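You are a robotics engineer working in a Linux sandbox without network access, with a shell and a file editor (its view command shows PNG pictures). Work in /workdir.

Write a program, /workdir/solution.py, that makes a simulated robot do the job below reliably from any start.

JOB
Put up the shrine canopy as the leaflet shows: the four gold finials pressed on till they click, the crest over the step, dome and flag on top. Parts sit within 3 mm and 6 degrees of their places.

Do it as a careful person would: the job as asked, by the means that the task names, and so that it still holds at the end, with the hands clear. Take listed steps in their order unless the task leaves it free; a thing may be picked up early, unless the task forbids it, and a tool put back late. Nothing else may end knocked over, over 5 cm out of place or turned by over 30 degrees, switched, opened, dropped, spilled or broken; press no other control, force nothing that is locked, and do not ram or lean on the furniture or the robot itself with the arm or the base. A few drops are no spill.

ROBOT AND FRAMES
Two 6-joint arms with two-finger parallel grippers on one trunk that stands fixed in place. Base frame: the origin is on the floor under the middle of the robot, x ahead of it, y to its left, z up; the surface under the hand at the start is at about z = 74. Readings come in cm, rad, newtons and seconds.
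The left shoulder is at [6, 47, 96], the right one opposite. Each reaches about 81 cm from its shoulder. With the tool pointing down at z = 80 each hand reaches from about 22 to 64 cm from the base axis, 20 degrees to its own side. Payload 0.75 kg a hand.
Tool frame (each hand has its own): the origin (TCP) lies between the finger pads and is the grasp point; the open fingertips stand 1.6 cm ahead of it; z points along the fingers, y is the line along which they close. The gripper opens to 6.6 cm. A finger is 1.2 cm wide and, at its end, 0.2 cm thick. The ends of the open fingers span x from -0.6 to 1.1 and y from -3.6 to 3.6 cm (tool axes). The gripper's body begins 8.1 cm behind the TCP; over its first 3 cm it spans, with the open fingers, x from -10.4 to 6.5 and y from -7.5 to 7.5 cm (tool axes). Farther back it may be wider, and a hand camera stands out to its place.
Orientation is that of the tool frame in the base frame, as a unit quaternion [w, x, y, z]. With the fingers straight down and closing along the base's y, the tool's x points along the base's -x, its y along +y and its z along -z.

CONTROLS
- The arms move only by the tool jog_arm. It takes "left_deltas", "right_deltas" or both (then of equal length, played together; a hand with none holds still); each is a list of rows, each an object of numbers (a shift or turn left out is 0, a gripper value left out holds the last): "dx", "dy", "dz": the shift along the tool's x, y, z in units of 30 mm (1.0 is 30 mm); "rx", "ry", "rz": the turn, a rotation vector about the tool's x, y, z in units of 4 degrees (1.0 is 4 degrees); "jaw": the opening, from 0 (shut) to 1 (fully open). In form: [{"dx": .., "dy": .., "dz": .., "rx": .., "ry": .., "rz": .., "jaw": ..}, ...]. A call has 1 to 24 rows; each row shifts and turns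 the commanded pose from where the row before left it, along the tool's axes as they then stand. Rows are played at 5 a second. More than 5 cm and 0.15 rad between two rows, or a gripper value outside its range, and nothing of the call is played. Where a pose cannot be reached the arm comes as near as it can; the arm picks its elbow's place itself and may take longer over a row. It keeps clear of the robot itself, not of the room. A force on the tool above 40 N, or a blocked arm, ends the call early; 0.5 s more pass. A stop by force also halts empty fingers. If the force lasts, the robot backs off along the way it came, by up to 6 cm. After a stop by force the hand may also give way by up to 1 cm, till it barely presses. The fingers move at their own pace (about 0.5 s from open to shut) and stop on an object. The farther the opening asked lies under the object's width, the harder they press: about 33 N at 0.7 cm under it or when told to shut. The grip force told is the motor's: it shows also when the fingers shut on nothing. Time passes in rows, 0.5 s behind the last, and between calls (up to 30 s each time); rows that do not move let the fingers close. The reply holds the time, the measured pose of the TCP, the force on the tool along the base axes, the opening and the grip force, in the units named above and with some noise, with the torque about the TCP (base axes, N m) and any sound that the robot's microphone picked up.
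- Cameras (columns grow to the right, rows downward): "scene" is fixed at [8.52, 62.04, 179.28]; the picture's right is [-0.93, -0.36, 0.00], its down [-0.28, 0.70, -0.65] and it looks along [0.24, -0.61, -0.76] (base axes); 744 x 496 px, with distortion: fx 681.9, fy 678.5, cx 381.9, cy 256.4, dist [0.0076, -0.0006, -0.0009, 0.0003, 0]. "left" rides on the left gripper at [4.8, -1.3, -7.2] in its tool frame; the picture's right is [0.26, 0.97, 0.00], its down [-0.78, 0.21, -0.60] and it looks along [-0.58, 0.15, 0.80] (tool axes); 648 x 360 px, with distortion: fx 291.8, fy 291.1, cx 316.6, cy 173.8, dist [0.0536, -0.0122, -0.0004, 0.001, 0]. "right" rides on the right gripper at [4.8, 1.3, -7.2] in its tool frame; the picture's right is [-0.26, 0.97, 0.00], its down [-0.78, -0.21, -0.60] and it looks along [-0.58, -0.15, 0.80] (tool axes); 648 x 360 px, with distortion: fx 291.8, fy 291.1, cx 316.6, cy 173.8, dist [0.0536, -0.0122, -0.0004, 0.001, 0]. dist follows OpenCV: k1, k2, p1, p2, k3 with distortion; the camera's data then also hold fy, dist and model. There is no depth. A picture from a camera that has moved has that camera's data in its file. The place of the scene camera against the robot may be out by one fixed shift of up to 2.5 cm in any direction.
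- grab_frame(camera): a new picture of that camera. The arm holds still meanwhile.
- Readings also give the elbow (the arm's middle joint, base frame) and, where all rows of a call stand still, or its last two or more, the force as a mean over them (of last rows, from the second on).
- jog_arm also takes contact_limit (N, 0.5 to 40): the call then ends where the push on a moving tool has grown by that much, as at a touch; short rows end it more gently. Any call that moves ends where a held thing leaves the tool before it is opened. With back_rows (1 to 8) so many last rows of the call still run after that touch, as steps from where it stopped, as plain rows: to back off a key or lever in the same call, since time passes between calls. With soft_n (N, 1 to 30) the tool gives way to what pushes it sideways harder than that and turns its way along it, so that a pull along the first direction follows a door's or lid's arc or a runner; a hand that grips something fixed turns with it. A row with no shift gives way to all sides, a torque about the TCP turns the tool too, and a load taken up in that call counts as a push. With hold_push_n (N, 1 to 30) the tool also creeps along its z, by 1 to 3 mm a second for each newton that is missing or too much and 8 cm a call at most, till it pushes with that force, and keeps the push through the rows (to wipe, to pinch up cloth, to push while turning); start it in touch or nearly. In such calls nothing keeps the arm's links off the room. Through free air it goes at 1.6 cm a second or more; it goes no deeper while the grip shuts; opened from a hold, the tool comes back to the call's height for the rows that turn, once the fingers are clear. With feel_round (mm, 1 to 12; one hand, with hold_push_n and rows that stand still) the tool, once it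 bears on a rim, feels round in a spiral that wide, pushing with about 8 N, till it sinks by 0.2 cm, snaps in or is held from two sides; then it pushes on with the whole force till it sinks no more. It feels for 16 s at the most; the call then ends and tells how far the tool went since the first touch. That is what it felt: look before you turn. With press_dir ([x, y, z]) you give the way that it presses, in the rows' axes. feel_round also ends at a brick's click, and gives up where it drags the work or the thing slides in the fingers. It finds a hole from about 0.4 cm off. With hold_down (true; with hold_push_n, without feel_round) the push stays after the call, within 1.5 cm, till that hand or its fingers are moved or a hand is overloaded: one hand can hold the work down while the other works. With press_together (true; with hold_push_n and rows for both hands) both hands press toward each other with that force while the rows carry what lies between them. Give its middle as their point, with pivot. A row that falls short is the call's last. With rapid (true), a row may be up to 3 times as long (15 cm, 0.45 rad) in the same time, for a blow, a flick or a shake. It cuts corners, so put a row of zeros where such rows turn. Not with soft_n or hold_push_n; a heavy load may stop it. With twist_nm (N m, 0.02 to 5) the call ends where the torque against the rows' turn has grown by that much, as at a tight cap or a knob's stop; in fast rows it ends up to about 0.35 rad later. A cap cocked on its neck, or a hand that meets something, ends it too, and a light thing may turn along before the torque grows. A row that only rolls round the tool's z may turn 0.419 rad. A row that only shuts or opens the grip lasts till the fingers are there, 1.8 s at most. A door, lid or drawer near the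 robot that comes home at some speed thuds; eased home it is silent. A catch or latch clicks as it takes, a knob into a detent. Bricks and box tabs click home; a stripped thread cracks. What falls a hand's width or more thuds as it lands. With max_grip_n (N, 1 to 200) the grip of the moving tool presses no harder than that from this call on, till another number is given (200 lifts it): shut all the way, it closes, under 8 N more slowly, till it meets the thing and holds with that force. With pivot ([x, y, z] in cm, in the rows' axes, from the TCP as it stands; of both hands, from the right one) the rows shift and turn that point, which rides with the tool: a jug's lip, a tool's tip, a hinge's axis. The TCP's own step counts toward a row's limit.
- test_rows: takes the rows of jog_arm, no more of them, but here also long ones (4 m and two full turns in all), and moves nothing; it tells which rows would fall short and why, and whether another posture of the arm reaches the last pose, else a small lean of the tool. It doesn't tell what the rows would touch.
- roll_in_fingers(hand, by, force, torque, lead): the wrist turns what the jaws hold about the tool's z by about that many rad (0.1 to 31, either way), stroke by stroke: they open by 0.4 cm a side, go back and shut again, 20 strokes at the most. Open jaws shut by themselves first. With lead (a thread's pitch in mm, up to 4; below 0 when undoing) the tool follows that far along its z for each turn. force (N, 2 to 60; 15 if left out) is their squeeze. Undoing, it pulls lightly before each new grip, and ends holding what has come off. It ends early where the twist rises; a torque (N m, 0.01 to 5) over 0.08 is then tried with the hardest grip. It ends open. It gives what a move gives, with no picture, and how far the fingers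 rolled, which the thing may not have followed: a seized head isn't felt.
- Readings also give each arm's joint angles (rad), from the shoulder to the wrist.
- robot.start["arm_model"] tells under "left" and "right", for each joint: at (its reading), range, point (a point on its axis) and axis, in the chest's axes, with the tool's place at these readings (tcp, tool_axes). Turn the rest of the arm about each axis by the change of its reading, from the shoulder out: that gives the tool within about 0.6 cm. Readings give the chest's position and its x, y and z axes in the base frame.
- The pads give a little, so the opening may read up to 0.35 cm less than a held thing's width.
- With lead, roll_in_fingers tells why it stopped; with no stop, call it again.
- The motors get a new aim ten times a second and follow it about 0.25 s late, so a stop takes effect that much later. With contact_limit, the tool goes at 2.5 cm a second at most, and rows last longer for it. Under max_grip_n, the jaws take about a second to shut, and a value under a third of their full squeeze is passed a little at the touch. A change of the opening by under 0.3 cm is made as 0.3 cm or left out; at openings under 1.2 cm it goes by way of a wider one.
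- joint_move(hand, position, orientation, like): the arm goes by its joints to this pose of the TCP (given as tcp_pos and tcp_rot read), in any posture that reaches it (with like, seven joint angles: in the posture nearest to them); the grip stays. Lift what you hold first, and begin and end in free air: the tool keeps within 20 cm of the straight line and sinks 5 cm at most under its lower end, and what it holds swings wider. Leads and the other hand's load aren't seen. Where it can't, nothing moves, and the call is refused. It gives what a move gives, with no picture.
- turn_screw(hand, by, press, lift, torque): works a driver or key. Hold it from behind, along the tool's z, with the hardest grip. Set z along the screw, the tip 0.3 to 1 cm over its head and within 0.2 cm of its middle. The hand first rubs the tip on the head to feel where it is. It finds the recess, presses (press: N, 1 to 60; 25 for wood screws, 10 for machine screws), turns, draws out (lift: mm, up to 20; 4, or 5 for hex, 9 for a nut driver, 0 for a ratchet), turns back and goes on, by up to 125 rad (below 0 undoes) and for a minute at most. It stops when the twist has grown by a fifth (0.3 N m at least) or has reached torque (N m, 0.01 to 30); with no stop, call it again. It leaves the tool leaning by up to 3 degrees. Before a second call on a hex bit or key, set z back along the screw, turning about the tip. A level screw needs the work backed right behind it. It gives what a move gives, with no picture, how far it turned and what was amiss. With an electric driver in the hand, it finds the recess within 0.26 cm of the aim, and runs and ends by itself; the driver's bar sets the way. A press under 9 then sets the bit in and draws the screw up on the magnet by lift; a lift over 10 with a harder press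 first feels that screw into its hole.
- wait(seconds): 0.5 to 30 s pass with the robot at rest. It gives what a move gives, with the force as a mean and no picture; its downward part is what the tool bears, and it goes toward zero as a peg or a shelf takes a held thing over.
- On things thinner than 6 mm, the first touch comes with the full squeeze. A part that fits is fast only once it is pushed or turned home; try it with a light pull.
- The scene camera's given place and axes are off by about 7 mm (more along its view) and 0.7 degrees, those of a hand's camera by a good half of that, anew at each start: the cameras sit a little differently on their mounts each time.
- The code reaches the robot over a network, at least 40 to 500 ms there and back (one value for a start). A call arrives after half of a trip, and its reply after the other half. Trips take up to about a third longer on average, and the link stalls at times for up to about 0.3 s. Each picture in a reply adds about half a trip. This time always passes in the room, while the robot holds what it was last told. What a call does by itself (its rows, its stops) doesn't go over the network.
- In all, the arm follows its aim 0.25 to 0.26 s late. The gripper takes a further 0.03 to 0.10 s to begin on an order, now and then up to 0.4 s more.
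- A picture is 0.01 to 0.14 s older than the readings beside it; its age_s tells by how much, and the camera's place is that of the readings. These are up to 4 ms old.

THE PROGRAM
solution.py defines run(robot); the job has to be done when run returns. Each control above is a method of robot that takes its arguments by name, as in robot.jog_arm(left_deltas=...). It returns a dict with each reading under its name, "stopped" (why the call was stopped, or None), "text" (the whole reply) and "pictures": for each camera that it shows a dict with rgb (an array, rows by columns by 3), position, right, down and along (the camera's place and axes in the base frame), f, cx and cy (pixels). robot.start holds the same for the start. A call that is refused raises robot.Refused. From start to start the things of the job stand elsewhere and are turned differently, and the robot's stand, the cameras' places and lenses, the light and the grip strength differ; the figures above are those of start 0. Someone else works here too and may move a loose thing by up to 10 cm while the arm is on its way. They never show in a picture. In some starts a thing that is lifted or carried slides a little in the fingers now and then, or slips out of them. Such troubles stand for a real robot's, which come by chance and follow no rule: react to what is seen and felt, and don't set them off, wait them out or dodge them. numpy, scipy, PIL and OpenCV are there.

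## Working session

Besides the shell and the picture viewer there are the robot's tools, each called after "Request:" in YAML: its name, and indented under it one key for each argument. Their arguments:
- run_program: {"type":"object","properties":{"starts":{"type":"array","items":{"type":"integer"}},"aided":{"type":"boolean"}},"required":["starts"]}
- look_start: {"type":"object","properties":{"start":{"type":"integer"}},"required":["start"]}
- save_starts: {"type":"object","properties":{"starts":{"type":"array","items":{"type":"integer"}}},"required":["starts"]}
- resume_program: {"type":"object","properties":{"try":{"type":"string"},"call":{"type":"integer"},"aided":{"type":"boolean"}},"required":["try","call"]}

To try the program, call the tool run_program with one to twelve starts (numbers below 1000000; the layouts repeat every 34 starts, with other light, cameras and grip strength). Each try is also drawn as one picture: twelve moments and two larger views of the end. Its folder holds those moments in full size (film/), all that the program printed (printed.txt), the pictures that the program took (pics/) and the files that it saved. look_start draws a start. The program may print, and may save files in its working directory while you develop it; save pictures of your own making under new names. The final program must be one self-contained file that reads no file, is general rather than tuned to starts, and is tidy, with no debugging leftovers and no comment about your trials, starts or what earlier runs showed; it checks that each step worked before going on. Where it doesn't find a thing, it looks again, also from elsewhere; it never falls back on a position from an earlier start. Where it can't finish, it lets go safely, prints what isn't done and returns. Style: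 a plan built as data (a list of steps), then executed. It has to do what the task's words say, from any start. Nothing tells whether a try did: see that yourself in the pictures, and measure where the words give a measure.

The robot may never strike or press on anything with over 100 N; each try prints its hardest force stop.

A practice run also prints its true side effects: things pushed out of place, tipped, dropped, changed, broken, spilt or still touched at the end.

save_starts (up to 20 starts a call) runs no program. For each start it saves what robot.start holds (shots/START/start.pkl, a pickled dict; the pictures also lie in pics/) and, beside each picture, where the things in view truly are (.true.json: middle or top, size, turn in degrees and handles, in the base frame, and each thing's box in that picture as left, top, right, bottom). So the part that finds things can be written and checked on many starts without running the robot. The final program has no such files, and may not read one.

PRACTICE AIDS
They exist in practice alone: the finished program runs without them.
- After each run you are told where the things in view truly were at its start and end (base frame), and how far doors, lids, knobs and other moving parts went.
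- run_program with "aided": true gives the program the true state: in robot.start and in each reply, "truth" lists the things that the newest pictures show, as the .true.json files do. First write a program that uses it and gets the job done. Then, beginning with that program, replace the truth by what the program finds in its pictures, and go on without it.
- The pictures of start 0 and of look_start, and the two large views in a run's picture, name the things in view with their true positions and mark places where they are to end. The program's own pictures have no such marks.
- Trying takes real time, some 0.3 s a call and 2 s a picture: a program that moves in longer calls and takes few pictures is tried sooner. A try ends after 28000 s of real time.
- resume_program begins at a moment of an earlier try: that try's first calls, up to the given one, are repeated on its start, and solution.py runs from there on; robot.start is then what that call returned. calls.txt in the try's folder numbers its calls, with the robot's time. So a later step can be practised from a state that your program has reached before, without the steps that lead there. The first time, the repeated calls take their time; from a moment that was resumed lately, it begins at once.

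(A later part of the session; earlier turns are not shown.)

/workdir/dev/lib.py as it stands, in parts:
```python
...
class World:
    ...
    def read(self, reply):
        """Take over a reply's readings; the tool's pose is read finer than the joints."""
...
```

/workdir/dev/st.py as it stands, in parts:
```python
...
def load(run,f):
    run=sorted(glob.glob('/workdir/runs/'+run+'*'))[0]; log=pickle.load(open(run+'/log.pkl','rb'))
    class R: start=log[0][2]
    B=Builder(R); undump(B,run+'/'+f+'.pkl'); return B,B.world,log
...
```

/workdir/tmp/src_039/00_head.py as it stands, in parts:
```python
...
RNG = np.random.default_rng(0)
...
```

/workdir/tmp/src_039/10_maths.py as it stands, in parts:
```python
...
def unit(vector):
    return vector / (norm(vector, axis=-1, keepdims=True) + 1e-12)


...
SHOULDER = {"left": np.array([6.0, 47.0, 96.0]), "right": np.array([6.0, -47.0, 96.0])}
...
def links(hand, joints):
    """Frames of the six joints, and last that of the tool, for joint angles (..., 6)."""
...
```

```bash
cd /workdir && cat > tmp/q4.py <<'E'
import pickle,numpy as np
ns={}
exec(open('src/00_head.py').read()+open('src/10_maths.py').read(),ns)
forward,inverse=ns['forward'],ns['inverse']
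np.set_printoptions(precision=2,suppress=True,linewidth=220)
rows=pickle.load(open('tmp/jm.pkl','rb'))
from collections import Counter
print(len(rows),Counter(r[8][:90] for r in rows if r[6]=='ref'))
ok=[r for r in rows if r[6]=='ok' and np.isfinite(r[7])]
X=np.array([np.abs(r[4]-r[3]) for r in ok]); t=np.array([r[7] for r in ok])
D=np.array([np.linalg.norm((forward(r[2],r[4])-forward(r[2],r[3]))[:3,3]) for r in ok])
import matplotlib
E
python3 tmp/q4.py 2>&1 | tail -3
cat >> tmp/q4.py <<'E'
E
sed -i '/import matplotlib/d' tmp/q4.py
cat >> tmp/q4.py <<'E'
m=X.max(1)
for lo in np.arange(0,4,0.25):
    s=(m>=lo)&(m<lo+.25)
    if s.sum(): print('%.2f'%lo,s.sum(),np.percentile(t[s],[1,10,50,90,99,100]))
ex=t-(0.7+0.8*m)
for k in np.argsort(-ex)[:40]:
    r=ok[k]; print(r[0][5:-8],r[1],r[2][0],r[3],r[4],'dt %.1f ex %.1f D %.0f'%(t[k],ex[k],D[k]),r[9])
E
python3 tmp/q4.py | cut -c1-200
```

```text
  File "/workdir/tmp/q4.py", line 12, in <module>
    import matplotlib
ModuleNotFoundError: No module named 'matplotlib'
22690 Counter({'it found no way there; nothing moved': 326})
0.00 1107 [0.9 0.9 1.1 1.3 1.5 4. ]
0.25 1753 [1.   1.1  1.3  1.6  1.95 4.  ]
0.50 2934 [1.3 1.4 1.6 1.8 2.  4.4]
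0.75 1628 [1.4 1.5 1.8 2.  2.3 2.5]
1.00 1011 [1.5 1.7 2.  2.3 2.5 3.1]
1.25 374 [1.7 1.8 2.1 2.5 2.8 3.3]
1.50 155 [1.8  2.   2.2  2.7  3.34 3.6 ]
1.75 107 [2.  2.1 2.3 3.  3.2 3.3]
2.00 47 [2.25 2.3  2.5  2.74 3.06 3.2 ]
2.25 33 [2.43 2.5  2.6  2.8  3.41 3.6 ]
2.50 22 [2.6 2.7 2.8 2.9 3.1 3.1]
2.75 8 [2.81 2.87 3.   3.13 3.19 3.2 ]
3.00 13 [3.   3.02 3.1  3.2  3.29 3.3 ]
3.25 5 [3.2  3.24 3.4  3.6  3.6  3.6 ]
3.50 2 [3.4  3.41 3.45 3.49 3.5  3.5 ]
3.75 2 [3.61 3.65 3.85 4.05 4.09 4.1 ]
035_start111 122 l [ 0.83  0.55  2.05 -0.06 -0.97  0.05] [ 0.99  0.77  2.06 -0.07 -1.51  0.06] dt 4.4 ex 3.3 D 10 6.6
037_start119 1097 r [ 1.8   0.18  2.   -0.77  1.68 -0.35] [ 1.86  0.05  2.13 -0.79  1.65 -0.35] dt 4.0 ex 3.2 D 3 2.74
035_start100 695 l [ 0.47  0.32  2.33 -1.02 -0.39  0.53] [ 0.53  0.3   2.03 -0.86 -0.13  0.46] dt 4.0 ex 3.1 D 13 1.98
032_start45 806 r [ 0.88  0.2   2.31 -0.2   0.65  0.92] [ 0.78  0.07  2.29 -0.44  0.28  0.47] dt 3.7 ex 2.6 D 12 1.15
035_start107 669 r [ 0.01 -0.54  2.   -0.06  1.7   0.02] [ 0.45 -0.42  2.14  0.07  1.35 -0.09] dt 3.3 ex 2.3 D 14 3.39
039_start131 917 r [ 0.04  0.62  1.55 -0.17  0.98 -1.98] [ 0.29  0.53  1.55 -0.01  0.52 -1.54] dt 3.2 ex 2.1 D 20 1.16
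033_start36 151 l [ 0.22  1.09  0.48  0.32  1.52 -1.4 ] [ 0.94  0.76  0.58  0.49  1.38 -1.49] dt 3.1 ex 1.8 D 50 0.5
036_start112 1126 l [ 0.92  0.25  2.29 -0.2  -0.72  0.01] [ 0.93  0.37  2.27 -0.15 -1.1   0.76] dt 3.0 ex 1.7 D 3 3.52
033_start38 819 r [ 0.47  1.02  0.98 -0.38  0.38 -2.02] [ 0.46  0.76  1.07  0.14  0.72 -1.47] dt 2.8 ex 1.7 D 11 1.16
038_start119 169 r [0.46 0.79 0.88 0.93 0.81 1.72] [0.26 0.21 2.13 1.24 0.91 1.04] dt 3.3 ex 1.6 D 29 0.49
036_start114 1143 l [ 1.1   0.41  2.1   0.05 -0.65 -0.07] [ 1.    0.67  1.97 -0.22 -1.07  0.43] dt 2.7 ex 1.6 D 4 3.53
035_start103 833 r [0.48 0.27 2.17 0.12 0.7  0.56] [0.65 0.07 2.09 0.59 0.2  0.51] dt 2.7 ex 1.6 D 22 1.13
030_start20 772 r [0.45 0.99 0.94 0.07 0.66 1.46] [ 0.56  0.66  1.28 -0.16 -0.01  1.11] dt 2.8 ex 1.6 D 20 1.15
040_start138 927 l [0.73 0.64 0.97 1.26 0.66 2.55] [0.75 0.59 0.86 0.86 1.04 0.86] dt 3.6 ex 1.6 D 6 0.34
031_start2 1242 l [0.84 0.51 0.94 0.6  0.82 0.99] [ 0.95  0.6   1.    0.15  1.43 -0.63] dt 3.5 ex 1.5 D 19 0.49
039_start131 215 l [ 0.47  0.38  1.7   0.77 -0.49  0.89] [ 0.53  0.46  1.67  0.66 -0.76  0.95] dt 2.4 ex 1.5 D 2 0.49
036_start114 837 r [ 0.91  0.68  1.09 -0.25  0.81 -0.35] [0.64 0.51 1.18 0.32 0.59 1.11] dt 3.3 ex 1.4 D 15 1.91
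034_start53 898 r [ 0.51  0.48  1.02  0.32  0.97 -0.05] [ 0.95  0.58  1.05 -0.27  1.01 -1.28] dt 3.1 ex 1.4 D 19 1.15
036_start113 1214 l [ 0.52  0.58  1.47 -1.44 -0.81 -1.28] [ 0.61  0.53  1.32 -0.99 -0.26 -1.14] dt 2.5 ex 1.4 D 12 0.32
030_start2 803 r [ 0.73  0.27  2.14 -0.03  0.72 -1.3 ] [ 0.64  0.18  2.14 -0.24  0.29 -1.11] dt 2.4 ex 1.4 D 12 5.29
033_start37 440 r [ 0.94  0.98  0.63 -0.88  0.73  0.98] [ 0.69 -0.05  1.42 -0.57  0.19  0.68] dt 2.8 ex 1.3 D 41 1.79
033_start38 229 l [-0.08  0.35  1.96  1.07  1.02  1.1 ] [ 1.06  0.22  1.23  0.3   1.07 -0.43] dt 3.2 ex 1.3 D 48 0.49
030_start20 512 l [ 0.11  0.83  0.66  0.61  0.68 -0.19] [ 0.54  0.84  0.64  0.21  0.74 -1.51] dt 3.0 ex 1.2 D 27 1.93
039_start131 211 l [0.19 0.16 1.73 0.83 0.96 0.65] [0.34 0.25 1.7  0.81 0.23 0.75] dt 2.5 ex 1.2 D 11 0.49
032_start45 752 l [ 0.77  0.82  1.   -1.46 -1.07  0.17] [ 0.81  0.72  0.96 -1.07 -0.44  0.09] dt 2.4 ex 1.2 D 13 1.78
039_start131 927 l [ 0.41 -0.1   2.15  0.12  0.12 -0.04] [ 0.63  0.12  2.24  0.21 -0.65 -0.1 ] dt 2.5 ex 1.2 D 9 3.54
030_start32 933 r [ 0.35  0.34  1.73  1.39  1.13 -2.02] [ 0.34  0.36  1.74  0.37  0.33 -1.03] dt 2.7 ex 1.2 D 20 0.51
034_start46 882 r [ 1.09  0.95  1.06 -0.71  0.5  -2.18] [ 1.06  0.63  1.02 -0.07  0.64 -1.01] dt 2.8 ex 1.2 D 20 1.92
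030_start23 580 l [0.92 0.98 0.81 1.39 0.64 1.59] [0.46 0.18 1.4  0.69 1.17 0.77] dt 2.5 ex 1.1 D 36 2.09
032_start45 811 r [ 0.68  0.02  2.3  -0.7  -0.07  0.04] [ 0.58 -0.1   2.29 -0.92 -0.45 -0.43] dt 2.2 ex 1.1 D 10 1.15
031_start12 384 r [ 0.79  0.47  1.66 -0.39  0.67  0.43] [ 0.81  0.29  2.1  -1.16  0.45 -1.43] dt 3.3 ex 1.1 D 7 0.48
032_start54 207 r [1.11 0.44 1.83 0.11 0.03 0.06] [ 1.1   0.44  1.81 -0.25  0.21  0.54] dt 2.2 ex 1.1 D 4 0.5
039_start131 920 r [ 0.54  0.53  1.55  0.14  0.06 -1.1 ] [ 0.79  0.43  1.56  0.3  -0.42 -0.66] dt 2.2 ex 1.1 D 20 1.16
031_start33 93 l [ 1.09  0.94  0.97  0.21  0.79 -0.72] [ 1.04  0.75  1.29  0.17  0.4  -0.09] dt 2.3 ex 1.1 D 6 5.31
030_start12 1078 r [-0.13  0.22  2.28 -0.11  0.6  -2.23] [ 0.2   0.38  1.68  0.04  0.58 -1.09] dt 2.7 ex 1.1 D 28 1.15
039_start131 954 l [ 0.62  0.36  1.43 -0.12  0.29 -1.77] [ 0.66  0.61  0.81  0.71  1.18 -1.03] dt 2.5 ex 1.1 D 16 0.3
039_start131 218 l [ 0.58  0.55  1.68  0.53 -1.    1.02] [ 0.63  0.64  1.66  0.39 -1.27  1.11] dt 2.0 ex 1.1 D 5 0.49
036_start113 1216 l [ 0.6   0.58  1.34 -1.   -0.26 -1.14] [ 0.65  0.51  1.25 -0.77  0.01 -1.07] dt 2.0 ex 1.1 D 6 0.32
031_start29 916 l [ 0.89 -0.13  1.98  0.64  1.43  0.02] [ 1.26  0.64  1.51  0.94 -0.86  0.07] dt 3.6 ex 1.1 D 35 3.53
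039_start131 246 r [ 0.73  0.85  1.09 -0.5  -0.75 -1.76] [ 0.85  0.66  1.15 -0.73 -0.36 -0.97] dt 2.4 ex 1.1 D 7 0.49
```

```bash
cd /workdir && cat > tmp/q5.py <<'E'
import pickle,numpy as np
ns={}
exec(open('src/00_head.py').read()+open('src/10_maths.py').read(),ns)
forward,inverse=ns['forward'],ns['inverse']
np.set_printoptions(precision=2,suppress=True,linewidth=220)
rows=pickle.load(open('tmp/jm.pkl','rb'))
n=0
for k,r in enumerate(rows):
    if r[6]=='ref' and r[0][5:8]>='039':
        f,i,h,q0,q1=r[:5]
        T=forward(h,q0+np.linspace(0,1,21)[:,None]*(q1-q0)); P=T[:,:3,3]
        d=(P[-1]-P[0]); L=np.linalg.norm(d); s=np.clip((P-P[0])@d/L**2,0,1); dev=np.linalg.norm(P-P[0]-s[:,None]*d,axis=1).max()
        sink=min(P[0,2],P[-1,2])-P[:,2].min()
        print(f[5:-8].replace('_start','_'),i,h[0],q0,q1,'p',P[0].round(),P[-1].round(),'dev %.0f sink %.0f'%(dev,sink),r[9])
E
python3 tmp/q5.py | cut -c1-200 | awk 'NR%2==0' | tail -48
```

```text
039_121 865 l [ 0.74  0.48  1.1  -0.15 -0.32 -1.71] [ 1.06  0.56  0.8   0.21  1.32 -0.49] p [ 56.   1. 126.] [ 31.  -7. 107.] dev 6 sink 0 0.34
039_122 850 r [0.44 0.95 1.05 0.16 0.52 1.37] [ 0.78  0.7   1.07  0.33 -0.56  0.63] p [ 66. -17.  80.] [ 59.   1. 116.] dev 5 sink 0 1.12
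039_122 879 l [ 0.54  0.16  1.78 -0.98 -0.35 -1.54] [ 0.64  0.28  1.49 -0.5   0.1  -1.24] p [ 53.  13. 110.] [ 57.  10. 111.] dev 1 sink 0 0.34
039_123 832 r [ 0.86  0.24  1.37  0.44  0.15 -1.02] [ 0.98  0.18  1.83  0.65 -0.44  0.23] p [ 46.   1. 119.] [ 42.  -2. 110.] dev 1 sink 0 1.15
039_124 869 l [ 1.05  0.59  0.91 -0.37  0.77 -2.35] [ 0.9   0.41  0.99  0.26  1.3  -0.7 ] p [ 44.  -9. 108.] [ 37.   1. 109.] dev 2 sink 0 0.34
039_125 327 r [ 0.83  0.2   2.13 -0.97 -0.5   0.19] [ 0.83 -0.15  1.86  0.24  0.94 -1.16] p [34. -5. 96.] [ 31. -15. 105.] dev 9 sink 0 0.5
039_125 1096 r [ 1.21  0.31  1.92  0.87 -0.56  0.88] [ 0.88 -0.12  1.63  1.13  0.24  0.87] p [ 33.   3. 100.] [ 36.  -4. 127.] dev 3 sink 0 1.15
039_127 903 r [ 0.66 -0.33  2.12  1.13 -0.47 -0.59] [ 0.84 -0.29  2.09  0.13  0.19 -0.54] p [ 45. -27. 120.] [ 35. -13. 112.] dev 3 sink 0 1.16
039_128 887 l [ 0.92 -0.15  1.58 -0.24  0.4  -1.41] [ 0.84 -0.09  2.25  0.1  -0.82  0.27] p [ 38.   8. 126.] [ 39.  12. 115.] dev 3 sink 0 2.0
039_131 213 l [ 0.47  0.38  1.7   0.77 -0.49  0.89] [ 0.68  0.72  1.65  0.25 -1.52  1.18] p [ 64.  25. 105.] [ 56.  13. 106.] dev 2 sink 0 0.49
039_131 217 l [ 0.58  0.55  1.68  0.53 -1.    1.02] [ 0.68  0.72  1.65  0.25 -1.52  1.18] p [ 63.  20. 105.] [ 56.  13. 106.] dev 1 sink 0 0.49
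039_131 916 r [ 0.04  0.62  1.55 -0.17  0.98 -1.98] [ 0.54  0.48  1.56  0.15  0.04 -1.1 ] p [ 53. -48.  80.] [ 60. -14.  97.] dev 4 sink 0 1.16
039_131 926 l [ 0.41 -0.1   2.15  0.12  0.12 -0.04] [ 0.85  0.34  2.32  0.25 -1.4  -0.12] p [ 48.  28. 101.] [ 41.  14. 102.] dev 4 sink 0 3.54
039_131 951 l [ 0.58  0.1   2.02 -0.95 -0.59 -2.49] [ 0.62  0.36  1.41 -0.12  0.29 -1.76] p [ 45.  11. 106.] [ 58.  11. 107.] dev 2 sink 0 0.32
040_133 386 l [ 0.31  0.24  2.16 -0.93 -0.39  0.61] [ 0.62  0.19  1.48 -0.87  0.23  0.57] p [51. 26. 91.] [ 57.  15. 117.] dev 3 sink 0 2.0
040_134 442 l [ 0.5   0.23  1.33 -1.14 -0.23  0.52] [ 0.76  0.04  0.75 -0.71  0.1  -0.02] p [ 58.  14. 126.] [ 39.  18. 160.] dev 4 sink 0 1.92
040_135 97 l [ 1.08  0.9   1.1   0.28  0.64 -0.78] [ 1.06  0.9   1.39 -0.08 -1.33  1.48] p [ 33. -11.  80.] [ 37. -11. 102.] dev 8 sink 0 5.29
040_137 236 r [ 1.07  0.84  1.23  0.6  -0.63 -1.19] [ 1.09  0.54  1.45 -0.1   0.15  0.17] p [46. 12. 98.] [36. 10. 96.] dev 3 sink 0 0.48
040_137 577 l [ 0.56  0.68  0.87 -0.18  1.74 -0.15] [ 1.05  0.81  0.79 -0.45  0.86 -2.44] p [51. 23. 96.] [46. -9. 97.] dev 4 sink 1 1.92
040_138 573 l [ 0.61  0.46  0.98  0.01  1.39 -0.26] [0.85 0.72 1.   0.28 0.66 2.83] p [ 51.  15. 105.] [48. -6. 96.] dev 1 sink 0 1.9
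040_138 926 l [0.73 0.64 0.97 1.26 0.66 2.55] [ 0.76  0.55  0.75  0.45  1.43 -0.82] p [ 49.  -7. 111.] [ 41.   1. 110.] dev 3 sink 0 0.34
040_139 271 r [ 0.97  0.35  1.66  0.85  0.12 -0.83] [ 0.98 -0.02  2.27  1.79 -0.73 -1.19] p [39.  4. 99.] [ 38. -22.  95.] dev 3 sink 0 0.49
040_139 511 r [ 1.05  0.81  1.49  0.28 -1.29  2.37] [ 1.04  0.83  1.43  0.09 -1.12  0.93] p [ 43.   6. 102.] [ 41.  10. 101.] dev 0 sink 0 2.06
040_139 747 r [ 1.14  0.99  0.97 -0.73  0.62 -2.14] [ 0.74  0.27  0.96  0.39  1.48 -0.17] p [41. 11. 82.] [ 38.  -8. 117.] dev 5 sink 0 1.96
040_139 939 l [ 0.73  0.21  1.98 -0.27 -0.27  0.67] [ 1.08  0.57  1.96 -0.39 -1.27  1.  ] p [ 46.   9. 100.] [26. -6. 99.] dev 3 sink 0 3.52
040_140 930 l [ 0.99  0.61  0.93 -0.12  0.65 -2.18] [ 0.79  0.52  0.79  0.43  1.45 -0.8 ] p [ 45.  -9. 107.] [ 39.   1. 110.] dev 2 sink 0 0.33
040_141 881 r [ 0.91  0.06  2.05  0.63 -0.13 -1.11] [ 1.37  0.11  2.08  1.45 -1.03 -0.95] p [ 39.  -7. 102.] [ 31.  -8. 104.] dev 3 sink 0 1.15
040_142 157 r [ 0.94  0.22  2.34 -0.12 -0.64  1.97] [ 0.87  0.24  2.12 -0.1   0.04  1.3 ] p [33. -8. 92.] [ 37. -11.  88.] dev 1 sink 0 1.78
```

```bash
cd /workdir && grep -n -m3 '' runs/040_start138/calls.txt; sed -n '924,934p' runs/040_start138/calls.txt | cut -c1-160; cat src/00_head.py src/10_maths.py > solution.py; cat >> solution.py <<'E'

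np.set_printoptions(precision=2, suppress=True, linewidth=200)
def run(robot):
    h='left'
    def show(tag,r):
        print(tag,r['clock'],np.array(r[h+'_joint angles']),r[h+'_tcp_pos'],r[h+'_contact_force'],r.get('stopped')); return np.delete(r[h+'_joint angles'],2)
    def jm(aim):
        tool=forward(h,aim)
        try:
            return show('jm %s'%aim,robot.joint_move(hand=h, position=tool[:3, 3].tolist(), like=np.insert(aim, 2, 0).tolist(),
                      orientation=np.roll(Rotation.from_matrix(tool[:3, :3]).as_quat(), 1).tolist()))
        except robot.Refused as e: print('refused',aim,e); return show('w',robot.wait(seconds=0.5))
    q=show('start',robot.start)
    if q[2]>0.3: return
    # inward jog
    for k in range(4):
        tool=forward(h,q); d=tool[:3,:3].T@unit(SHOULDER[h]+(0,0,40)-tool[:3,3])
        q=show('jog in',robot.jog_arm(left_deltas=[dict(dx=d[0],dy=d[1],dz=d[2])]*2+[{}]))
        if q[2]>0.5: return
    for k in range(4):
        q=jm(np.array([q[0],0.0,1.7,q[3],1.2,q[5]]))
        if q[2]>0.5: return
E
```

```text
1:1 1.6 s joint_move
2:2 2.9 s wait
3:3 4.5 s joint_move
924 1312.0 s joint_move
925 1313.9 s joint_move
926 1315.6 s joint_move
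927 1316.9 s wait
928 1317.2 s grab_frame
929 1320.9 s joint_move
930 1323.3 s joint_move
931 1324.7 s wait
932 1325.0 s grab_frame
933 1325.5 s grab_frame
934 1328.5 s joint_move
```

Request:
resume_program:
  try: "040_start138"
  call: 931

```text
start 138: the program ran to its end; ended at 1324 s after 0 calls; force stops 0; side effects: makhar flag is still touched; picture: runs/041_start138/film.png
truly, at the start (base frame, cm): canopy plinth middle [50.5, -2.7, 75.4], turned -93.0 degrees; pillar middle [56.8, 34.5, 82.4], turned -92.0 degrees; pillar middle [56.5, 28.9, 82.4], turned -92.0 degrees; pillar middle [56.3, 23.3, 82.4], turned -92.0 degrees; pillar middle [56.1, 17.7, 82.4], turned -92.0 degrees; back screen middle [63.4, 25.8, 80.7], turned -92.0 degrees; side railing middle [49.2, 32.4, 77.2], turned -92.0 degrees; side railing middle [48.7, 20.5, 77.2], turned -92.0 degrees; canopy roof middle [58.5, -33.1, 77.7], turned -98.0 degrees; dome middle [31.9, -24.7, 76.5], turned -171.0 degrees; saffron flag middle [34.3, -11.2, 74.4], turned -55.0 degrees; crest middle [43.2, -37.6, 77.6], turned -98.0 degrees; gold finial middle [42.3, 35.1, 77.7], turned -92.0 degrees; gold finial middle [42.1, 29.6, 77.7], turned -92.0 degrees; gold finial middle [41.8, 24.0, 77.7], turned -92.0 degrees; gold finial middle [41.6, 18.4, 77.7], turned -92.0 degrees
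truly, at the end (base frame, cm): canopy plinth middle [41.1, 0.4, 75.4], turned -90.0 degrees; pillar middle [47.8, 7.8, 83.2], turned -118.0 degrees; pillar middle [36.0, -7.0, 83.2], turned -132.0 degrees; pillar middle [36.0, 7.8, 83.2], turned -135.0 degrees; pillar middle [47.9, -7.0, 83.2], turned -135.0 degrees; back screen middle [47.9, 0.4, 81.5], turned -90.0 degrees; side railing middle [41.9, -7.0, 78.0], turned 0.0 degrees; side railing middle [41.9, 7.9, 78.0], turned -180.0 degrees; canopy roof middle [41.9, 0.3, 90.7], turned -90.0 degrees; dome middle [41.9, 0.3, 94.3], turned -25.0 degrees; saffron flag middle [41.6, -1.2, 104.4], turned -92.0 degrees; gold finial middle [47.9, -7.0, 91.7], turned 46.0 degrees; gold finial middle [36.0, 7.7, 91.7], turned -119.0 degrees; gold finial middle [36.0, -7.0, 91.7], turned 136.0 degrees; gold finial middle [47.8, 7.8, 91.7], turned -89.0 degrees; roof board middle [53.4, -32.4, 75.0], turned -98.0 degrees
start 1323.4 [ 0.76  0.59  0.    0.76  0.45  1.43 -0.82] [41.8, 1.06, 107.7] [11.3, -11.7, 6.0] None
```

```bash
cd /workdir && cat src/00_head.py src/10_maths.py > solution.py; cat >> solution.py <<'E'

np.set_printoptions(precision=2, suppress=True, linewidth=200)
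def run(robot):
    h='left'
    def show(tag,r):
        print(tag,r['clock'],np.array(r[h+'_joint angles']),r[h+'_tcp_pos'],r[h+'_contact_force'],(r.get('stopped') or '')[:40],'REACH' if 'reach' in r['text'] else ''); return np.delete(r[h+'_joint angles'],2)
    def jm(aim):
        aim=np.array(aim,float); tool=forward(h,aim)
        try:
            return show('jm %s'%aim,robot.joint_move(hand=h, position=tool[:3, 3].tolist(), like=np.insert(aim, 2, 0).tolist(),
                      orientation=np.roll(Rotation.from_matrix(tool[:3, :3]).as_quat(), 1).tolist()))
        except robot.Refused as e: print('refused',aim,e); return show('w',robot.wait(seconds=0.5))
    def jog(q,step,n):
        tool=forward(h,q); w=links(h,q)[3][:3,3]; d=tool[:3,:3].T@unit(w-SHOULDER[h])*step/3
        return show('jog %s x %d'%(step,n),robot.jog_arm(left_deltas=[dict(dx=d[0],dy=d[1],dz=d[2])]*n+[{}]))
    q=show('start',robot.start)
    for trial in range(3):
        print('--- trial',trial)
        q=jm([0.75,0.3,1.0,0.4,1.3,0])
        q=jm([0.75,0.6,0.5,0.4,1.5,0])
        q=jm([0.75,0.8,0.2,0.4,1.6,0])
        q=jm([0.75,0.85,0.05,0.4,1.7,0])
        if q[2]>0.19:
            q=jog(q,1,3); q=jog(q,-1,5)
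        if q[2]>0.3: continue
        q=jog(q,-1,3)
        if trial==0:
            for k in range(3):
                q=jog(q,-3,3)
                if q[2]>0.5: break
        if trial==1:
            for k in range(3):
                q=jog(q,1,5); q=jog(q,-1,6)
                if q[2]>0.5: break
        for k in range(4):
            if q[2]>0.5: break
            q=jm([q[0],0.0,1.5,q[3],1.2,q[5]])
E
```

```text
(no output)
```

Request:
run_program:
  starts: [138]

```text
start 138: the program ran to its end; ended at 25 s after 18 calls; force stops 0; side effects: none; picture: runs/042_start138/film.png
truly, at the start (base frame, cm): canopy plinth middle [50.5, -2.7, 75.4], turned -93.0 degrees; pillar middle [56.8, 34.5, 82.4], turned -92.0 degrees; pillar middle [56.5, 28.9, 82.4], turned -92.0 degrees; pillar middle [56.3, 23.3, 82.4], turned -92.0 degrees; pillar middle [56.1, 17.7, 82.4], turned -92.0 degrees; back screen middle [63.4, 25.8, 80.7], turned -92.0 degrees; side railing middle [49.2, 32.4, 77.2], turned -92.0 degrees; side railing middle [48.7, 20.5, 77.2], turned -92.0 degrees; canopy roof middle [58.5, -33.1, 77.7], turned -98.0 degrees; dome middle [31.9, -24.7, 76.5], turned -171.0 degrees; saffron flag middle [34.3, -11.2, 74.4], turned -55.0 degrees; crest middle [43.2, -37.6, 77.6], turned -98.0 degrees; gold finial middle [42.3, 35.1, 77.7], turned -92.0 degrees; gold finial middle [42.1, 29.6, 77.7], turned -92.0 degrees; gold finial middle [41.8, 24.0, 77.7], turned -92.0 degrees; gold finial middle [41.6, 18.4, 77.7], turned -92.0 degrees
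truly, at the end (base frame, cm): canopy plinth middle [50.5, -2.7, 75.4], turned -93.0 degrees; pillar middle [56.8, 34.5, 82.4], turned -92.0 degrees; pillar middle [56.5, 28.9, 82.4], turned -92.0 degrees; pillar middle [56.3, 23.3, 82.4], turned -92.0 degrees; pillar middle [56.1, 17.7, 82.4], turned -92.0 degrees; back screen middle [63.4, 25.8, 80.7], turned -92.0 degrees; side railing middle [49.2, 32.4, 77.2], turned -92.0 degrees; side railing middle [48.7, 20.5, 77.2], turned -92.0 degrees; canopy roof middle [58.5, -33.1, 77.7], turned -98.0 degrees; dome middle [31.9, -24.7, 76.5], turned -171.0 degrees; saffron flag middle [34.3, -11.2, 74.4], turned -55.0 degrees; crest middle [43.2, -37.6, 77.6], turned -98.0 degrees; gold finial middle [42.3, 35.1, 77.7], turned -92.0 degrees; gold finial middle [42.1, 29.6, 77.7], turned -92.0 degrees; gold finial middle [41.8, 24.0, 77.7], turned -92.0 degrees; gold finial middle [41.6, 18.4, 77.7], turned -92.0 degrees
start 0.0 [0.48 0.09 0.   1.67 0.   1.41 0.48] [39.42, 29.47, 100.06] [0.4, 0.5, 0.2]  
--- trial 0
jm [0.75 0.3  1.   0.4  1.3  0.  ] 1.6 [0.75 0.3  0.   1.02 0.39 1.31 0.01] [40.01, 5.47, 114.31] [-11.8, 10.5, -7.1]  
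jm [0.75 0.6  0.5  0.4  1.5  0.  ] 3.2 [0.75 0.61 0.   0.52 0.4  1.5  0.  ] [43.34, 1.61, 114.33] [-17.1, 15.3, -12.0]  
jm [0.75 0.8  0.2  0.4  1.6  0.  ] 4.5 [ 0.75  0.76  0.    0.3   0.4   1.56 -0.02] [44.85, 0.25, 112.29] [-10.4, 10.5, -3.0]  
jm [0.75 0.85 0.05 0.4  1.7  0.  ] 5.6 [ 0.75  0.74  0.    0.36  0.4   1.55 -0.06] [44.78, 0.45, 111.06] [15.6, -14.2, 6.6]  
jog 1 x 3 6.6 [ 0.75  0.74  0.    0.31  0.4   1.58 -0.05] [44.49, 0.73, 112.87] [-9.6, 8.6, -6.0]  REACH
jog -1 x 5 8.6 [ 0.75  0.41  0.    1.02  0.41  1.25 -0.19] [41.8, 3.45, 108.99] [16.3, -13.2, 8.1]  
--- trial 1
jm [0.75 0.3  1.   0.4  1.3  0.  ] 9.7 [ 0.75  0.34  0.    1.01  0.4   1.3  -0.01] [40.53, 4.77, 112.41] [-0.8, 1.5, -7.3]  
jm [0.75 0.6  0.5  0.4  1.5  0.  ] 11.3 [0.75 0.6  0.   0.53 0.4  1.5  0.  ] [43.35, 1.69, 114.33] [-17.2, 15.2, -13.2]  
jm [0.75 0.8  0.2  0.4  1.6  0.  ] 12.6 [ 0.75  0.78  0.    0.27  0.4   1.58 -0.01] [44.88, 0.23, 112.5] [-8.0, 8.6, -1.1]  
jm [0.75 0.85 0.05 0.4  1.7  0.  ] 13.7 [ 0.75  0.77  0.    0.3   0.4   1.59 -0.04] [44.72, 0.5, 111.21] [-1.9, 2.2, -5.4]  
jog 1 x 3 14.7 [ 0.75  0.77  0.    0.26  0.4   1.61 -0.04] [44.45, 0.73, 112.78] [-4.6, 6.7, -3.1]  REACH
jog -1 x 5 16.7 [ 0.75  0.42  0.    1.    0.41  1.26 -0.18] [41.85, 3.4, 109.14] [16.3, -12.7, 8.2]  
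--- trial 2
jm [0.75 0.3  1.   0.4  1.3  0.  ] 17.8 [ 0.75  0.34  0.    1.    0.4   1.29 -0.01] [40.54, 4.64, 113.08] [12.4, -11.4, 6.5]  
jm [0.75 0.6  0.5  0.4  1.5  0.  ] 19.4 [0.75 0.61 0.   0.51 0.4  1.5  0.  ] [43.34, 1.59, 114.33] [-17.5, 15.2, -12.3]  
jm [0.75 0.8  0.2  0.4  1.6  0.  ] 20.7 [ 0.75  0.79  0.    0.24  0.4   1.59 -0.01] [44.85, 0.2, 112.3] [-7.3, 7.9, -1.0]  
jm [0.75 0.85 0.05 0.4  1.7  0.  ] 21.8 [ 0.75  0.75  0.    0.35  0.39  1.57 -0.06] [44.72, 0.48, 111.21] [14.0, -13.0, 6.4]  
jog 1 x 3 22.8 [ 0.75  0.75  0.    0.29  0.39  1.59 -0.05] [44.46, 0.72, 112.91] [-7.6, 7.5, -5.8]  REACH
jog -1 x 5 24.8 [ 0.75  0.42  0.    1.01  0.41  1.25 -0.19] [41.82, 3.43, 108.84] [15.3, -14.1, 6.8]
```

```bash
cd /workdir && cat src/00_head.py src/10_maths.py > solution.py; cat >> solution.py <<'E'

np.set_printoptions(precision=2, suppress=True, linewidth=200)
def run(robot):
    h='left'; T=[robot.start['clock']]
    def show(tag,r):
        print(tag,'dt %.1f'%(r['clock']-T[0]),np.array(r[h+'_joint angles']),r[h+'_tcp_pos'],r[h+'_contact_force'],(r.get('stopped') or '')[:40],'REACH' if 'reach' in r['text'] else ''); T[0]=r['clock']; return np.delete(r[h+'_joint angles'],2)
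    def jm(aim,h=h):
        aim=np.array(aim,float); tool=forward(h,aim)
        try:
            return show('jm %s'%aim,robot.joint_move(hand=h, position=tool[:3, 3].tolist(), like=np.insert(aim, 2, 0).tolist(),
                      orientation=np.roll(Rotation.from_matrix(tool[:3, :3]).as_quat(), 1).tolist()))
        except robot.Refused as e: print('refused',aim,e); return show('w',robot.wait(seconds=0.5))
    def jog(q,step,n):
        tool=forward(h,q); w=links(h,q)[3][:3,3]; d=tool[:3,:3].T@unit(w-SHOULDER[h])*step/3
        return show('jog %s x %d'%(step,n),robot.jog_arm(left_deltas=[dict(dx=d[0],dy=d[1],dz=d[2])]*n+[{}]))
    q=show('start',robot.start)
    jm([0.4,-0.18,2.09,-0.12,0.37,0.11],'right'); jm([0,-0.55,1.99,0.03,1.66,0.02],'right')
    A=np.array([0.73,0.62,0.97,1.26,0.66,2.55]); B=np.array([0.75,0.59,0.86,0.86,1.04,0.86]); C=np.array([0.76,0.55,0.75,0.45,1.43,-0.82])
    for k in range(8):
        for t in (B,A,C,B,C) if k%2 else (B,A,B,C):
            q=jm(t+RNG.normal(0,0.005,6))
            if q[2]<0.19: break
        if q[2]<0.19: break
    else: return
    print('FLIPPED')
E
```

```text
(no output)
```

Request:
resume_program:
  try: "040_start138"
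  call: 931
  aided: true

```text
start 138: the program ran to its end; ended at 1379 s after 62 calls; force stops 0; side effects: makhar flag is still touched; picture: runs/043_start138/film.png
truly, at the start (base frame, cm): canopy plinth middle [50.5, -2.7, 75.4], turned -93.0 degrees; pillar middle [56.8, 34.5, 82.4], turned -92.0 degrees; pillar middle [56.5, 28.9, 82.4], turned -92.0 degrees; pillar middle [56.3, 23.3, 82.4], turned -92.0 degrees; pillar middle [56.1, 17.7, 82.4], turned -92.0 degrees; back screen middle [63.4, 25.8, 80.7], turned -92.0 degrees; side railing middle [49.2, 32.4, 77.2], turned -92.0 degrees; side railing middle [48.7, 20.5, 77.2], turned -92.0 degrees; canopy roof middle [58.5, -33.1, 77.7], turned -98.0 degrees; dome middle [31.9, -24.7, 76.5], turned -171.0 degrees; saffron flag middle [34.3, -11.2, 74.4], turned -55.0 degrees; crest middle [43.2, -37.6, 77.6], turned -98.0 degrees; gold finial middle [42.3, 35.1, 77.7], turned -92.0 degrees; gold finial middle [42.1, 29.6, 77.7], turned -92.0 degrees; gold finial middle [41.8, 24.0, 77.7], turned -92.0 degrees; gold finial middle [41.6, 18.4, 77.7], turned -92.0 degrees
truly, at the end (base frame, cm): canopy plinth middle [41.1, 0.4, 75.4], turned -90.0 degrees; pillar middle [36.0, -7.0, 83.2], turned -132.0 degrees; pillar middle [36.0, 7.8, 83.2], turned -135.0 degrees; pillar middle [47.9, -7.0, 83.2], turned -135.0 degrees; back screen middle [47.9, 0.4, 81.5], turned -90.0 degrees; side railing middle [41.9, -7.0, 78.0], turned 0.0 degrees; canopy roof middle [41.9, 0.3, 90.7], turned -90.0 degrees; saffron flag middle [41.6, -1.0, 105.1], turned -92.0 degrees; crest middle [35.1, 0.2, 91.6], turned -89.0 degrees; gold finial middle [47.9, -7.0, 91.7], turned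 46.0 degrees; gold finial middle [36.0, 7.7, 91.7], turned -119.0 degrees; gold finial middle [36.0, -7.0, 91.7], turned 136.0 degrees; pillar board middle [52.4, 26.4, 75.3], turned -93.0 degrees
0.59 0.86 0.85 1.04 0.86] it found no way there; nothing moved
w dt 1.6 [ 0.76  0.58  0.    0.77  0.44  1.42 -0.82] [41.9, 1.32, 107.94] [11.5, -10.5, 5.5]  
jm [ 0.75  0.55  0.75  0.44  1.42 -0.82] dt 1.0 [ 0.76  0.58  0.    0.76  0.44  1.43 -0.82] [42.06, 1.42, 108.08] [-10.2, 8.5, -8.5]  
refused [0.75 0.6  0.86 0.87 1.05 0.87] it found no way there; nothing moved
w dt 1.6 [ 0.76  0.58  0.    0.76  0.44  1.43 -0.82] [42.06, 1.42, 108.15] [-9.2, 7.0, -7.1]  
refused [0.72 0.63 0.97 1.26 0.66 2.55] it found no way there; nothing moved
w dt 1.6 [ 0.76  0.58  0.    0.76  0.44  1.43 -0.82] [42.09, 1.41, 108.23] [-6.7, 6.3, -5.7]  
jm [ 0.76  0.55  0.74  0.45  1.43 -0.81] dt 1.0 [ 0.76  0.58  0.    0.75  0.45  1.43 -0.81] [41.86, 1.27, 108.54] [-8.5, 8.5, -8.3]  
refused [0.75 0.59 0.86 0.86 1.04 0.85] it found no way there; nothing moved
w dt 1.6 [ 0.76  0.58  0.    0.75  0.45  1.43 -0.81] [41.88, 1.28, 108.62] [-6.2, 6.0, -5.0]  
jm [ 0.76  0.55  0.74  0.44  1.43 -0.82] dt 1.1 [ 0.76  0.58  0.    0.75  0.44  1.43 -0.82] [41.88, 1.31, 108.54] [1.6, 0.3, -1.2]  
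refused [0.75 0.59 0.87 0.86 1.04 0.85] it found no way there; nothing moved
w dt 1.6 [ 0.76  0.58  0.    0.75  0.44  1.44 -0.82] [41.86, 1.31, 108.55] [0.4, 1.0, -1.4]  
refused [0.74 0.62 0.98 1.26 0.66 2.55] it found no way there; nothing moved
w dt 1.5 [ 0.76  0.58  0.    0.75  0.44  1.44 -0.82] [41.85, 1.3, 108.56] [1.2, 0.3, -0.7]  
refused [0.75 0.59 0.85 0.87 1.03 0.86] it found no way there; nothing moved
w dt 1.7 [ 0.76  0.58  0.    0.75  0.44  1.44 -0.82] [41.84, 1.3, 108.57] [0.6, -0.1, -0.9]  
jm [ 0.76  0.54  0.75  0.45  1.43 -0.82] dt 1.0 [ 0.76  0.58  0.    0.75  0.44  1.44 -0.82] [41.8, 1.3, 108.58] [7.4, -6.5, 4.5]  
refused [0.75 0.6  0.86 0.86 1.03 0.85] it found no way there; nothing moved
w dt 1.6 [ 0.76  0.58  0.    0.75  0.44  1.44 -0.82] [41.79, 1.3, 108.57] [5.8, -5.3, 5.0]  
refused [0.74 0.62 0.97 1.27 0.65 2.55] it found no way there; nothing moved
w dt 1.6 [ 0.76  0.58  0.    0.75  0.44  1.44 -0.82] [41.78, 1.31, 108.56] [4.8, -5.4, 3.0]  
jm [ 0.76  0.55  0.75  0.45  1.42 -0.82] dt 1.0 [ 0.76  0.58  0.    0.75  0.44  1.43 -0.82] [41.86, 1.22, 108.56] [0.5, -0.4, 0.1]  
refused [0.75 0.59 0.86 0.85 1.04 0.87] it found no way there; nothing moved
w dt 1.6 [ 0.76  0.58  0.    0.75  0.44  1.42 -0.82] [41.92, 1.21, 108.56] [5.5, -6.5, 4.1]  
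jm [ 0.76  0.56  0.75  0.45  1.43 -0.82] dt 1.0 [ 0.76  0.58  0.    0.76  0.45  1.43 -0.81] [41.74, 1.26, 108.37] [-11.7, 12.4, -7.5]
```

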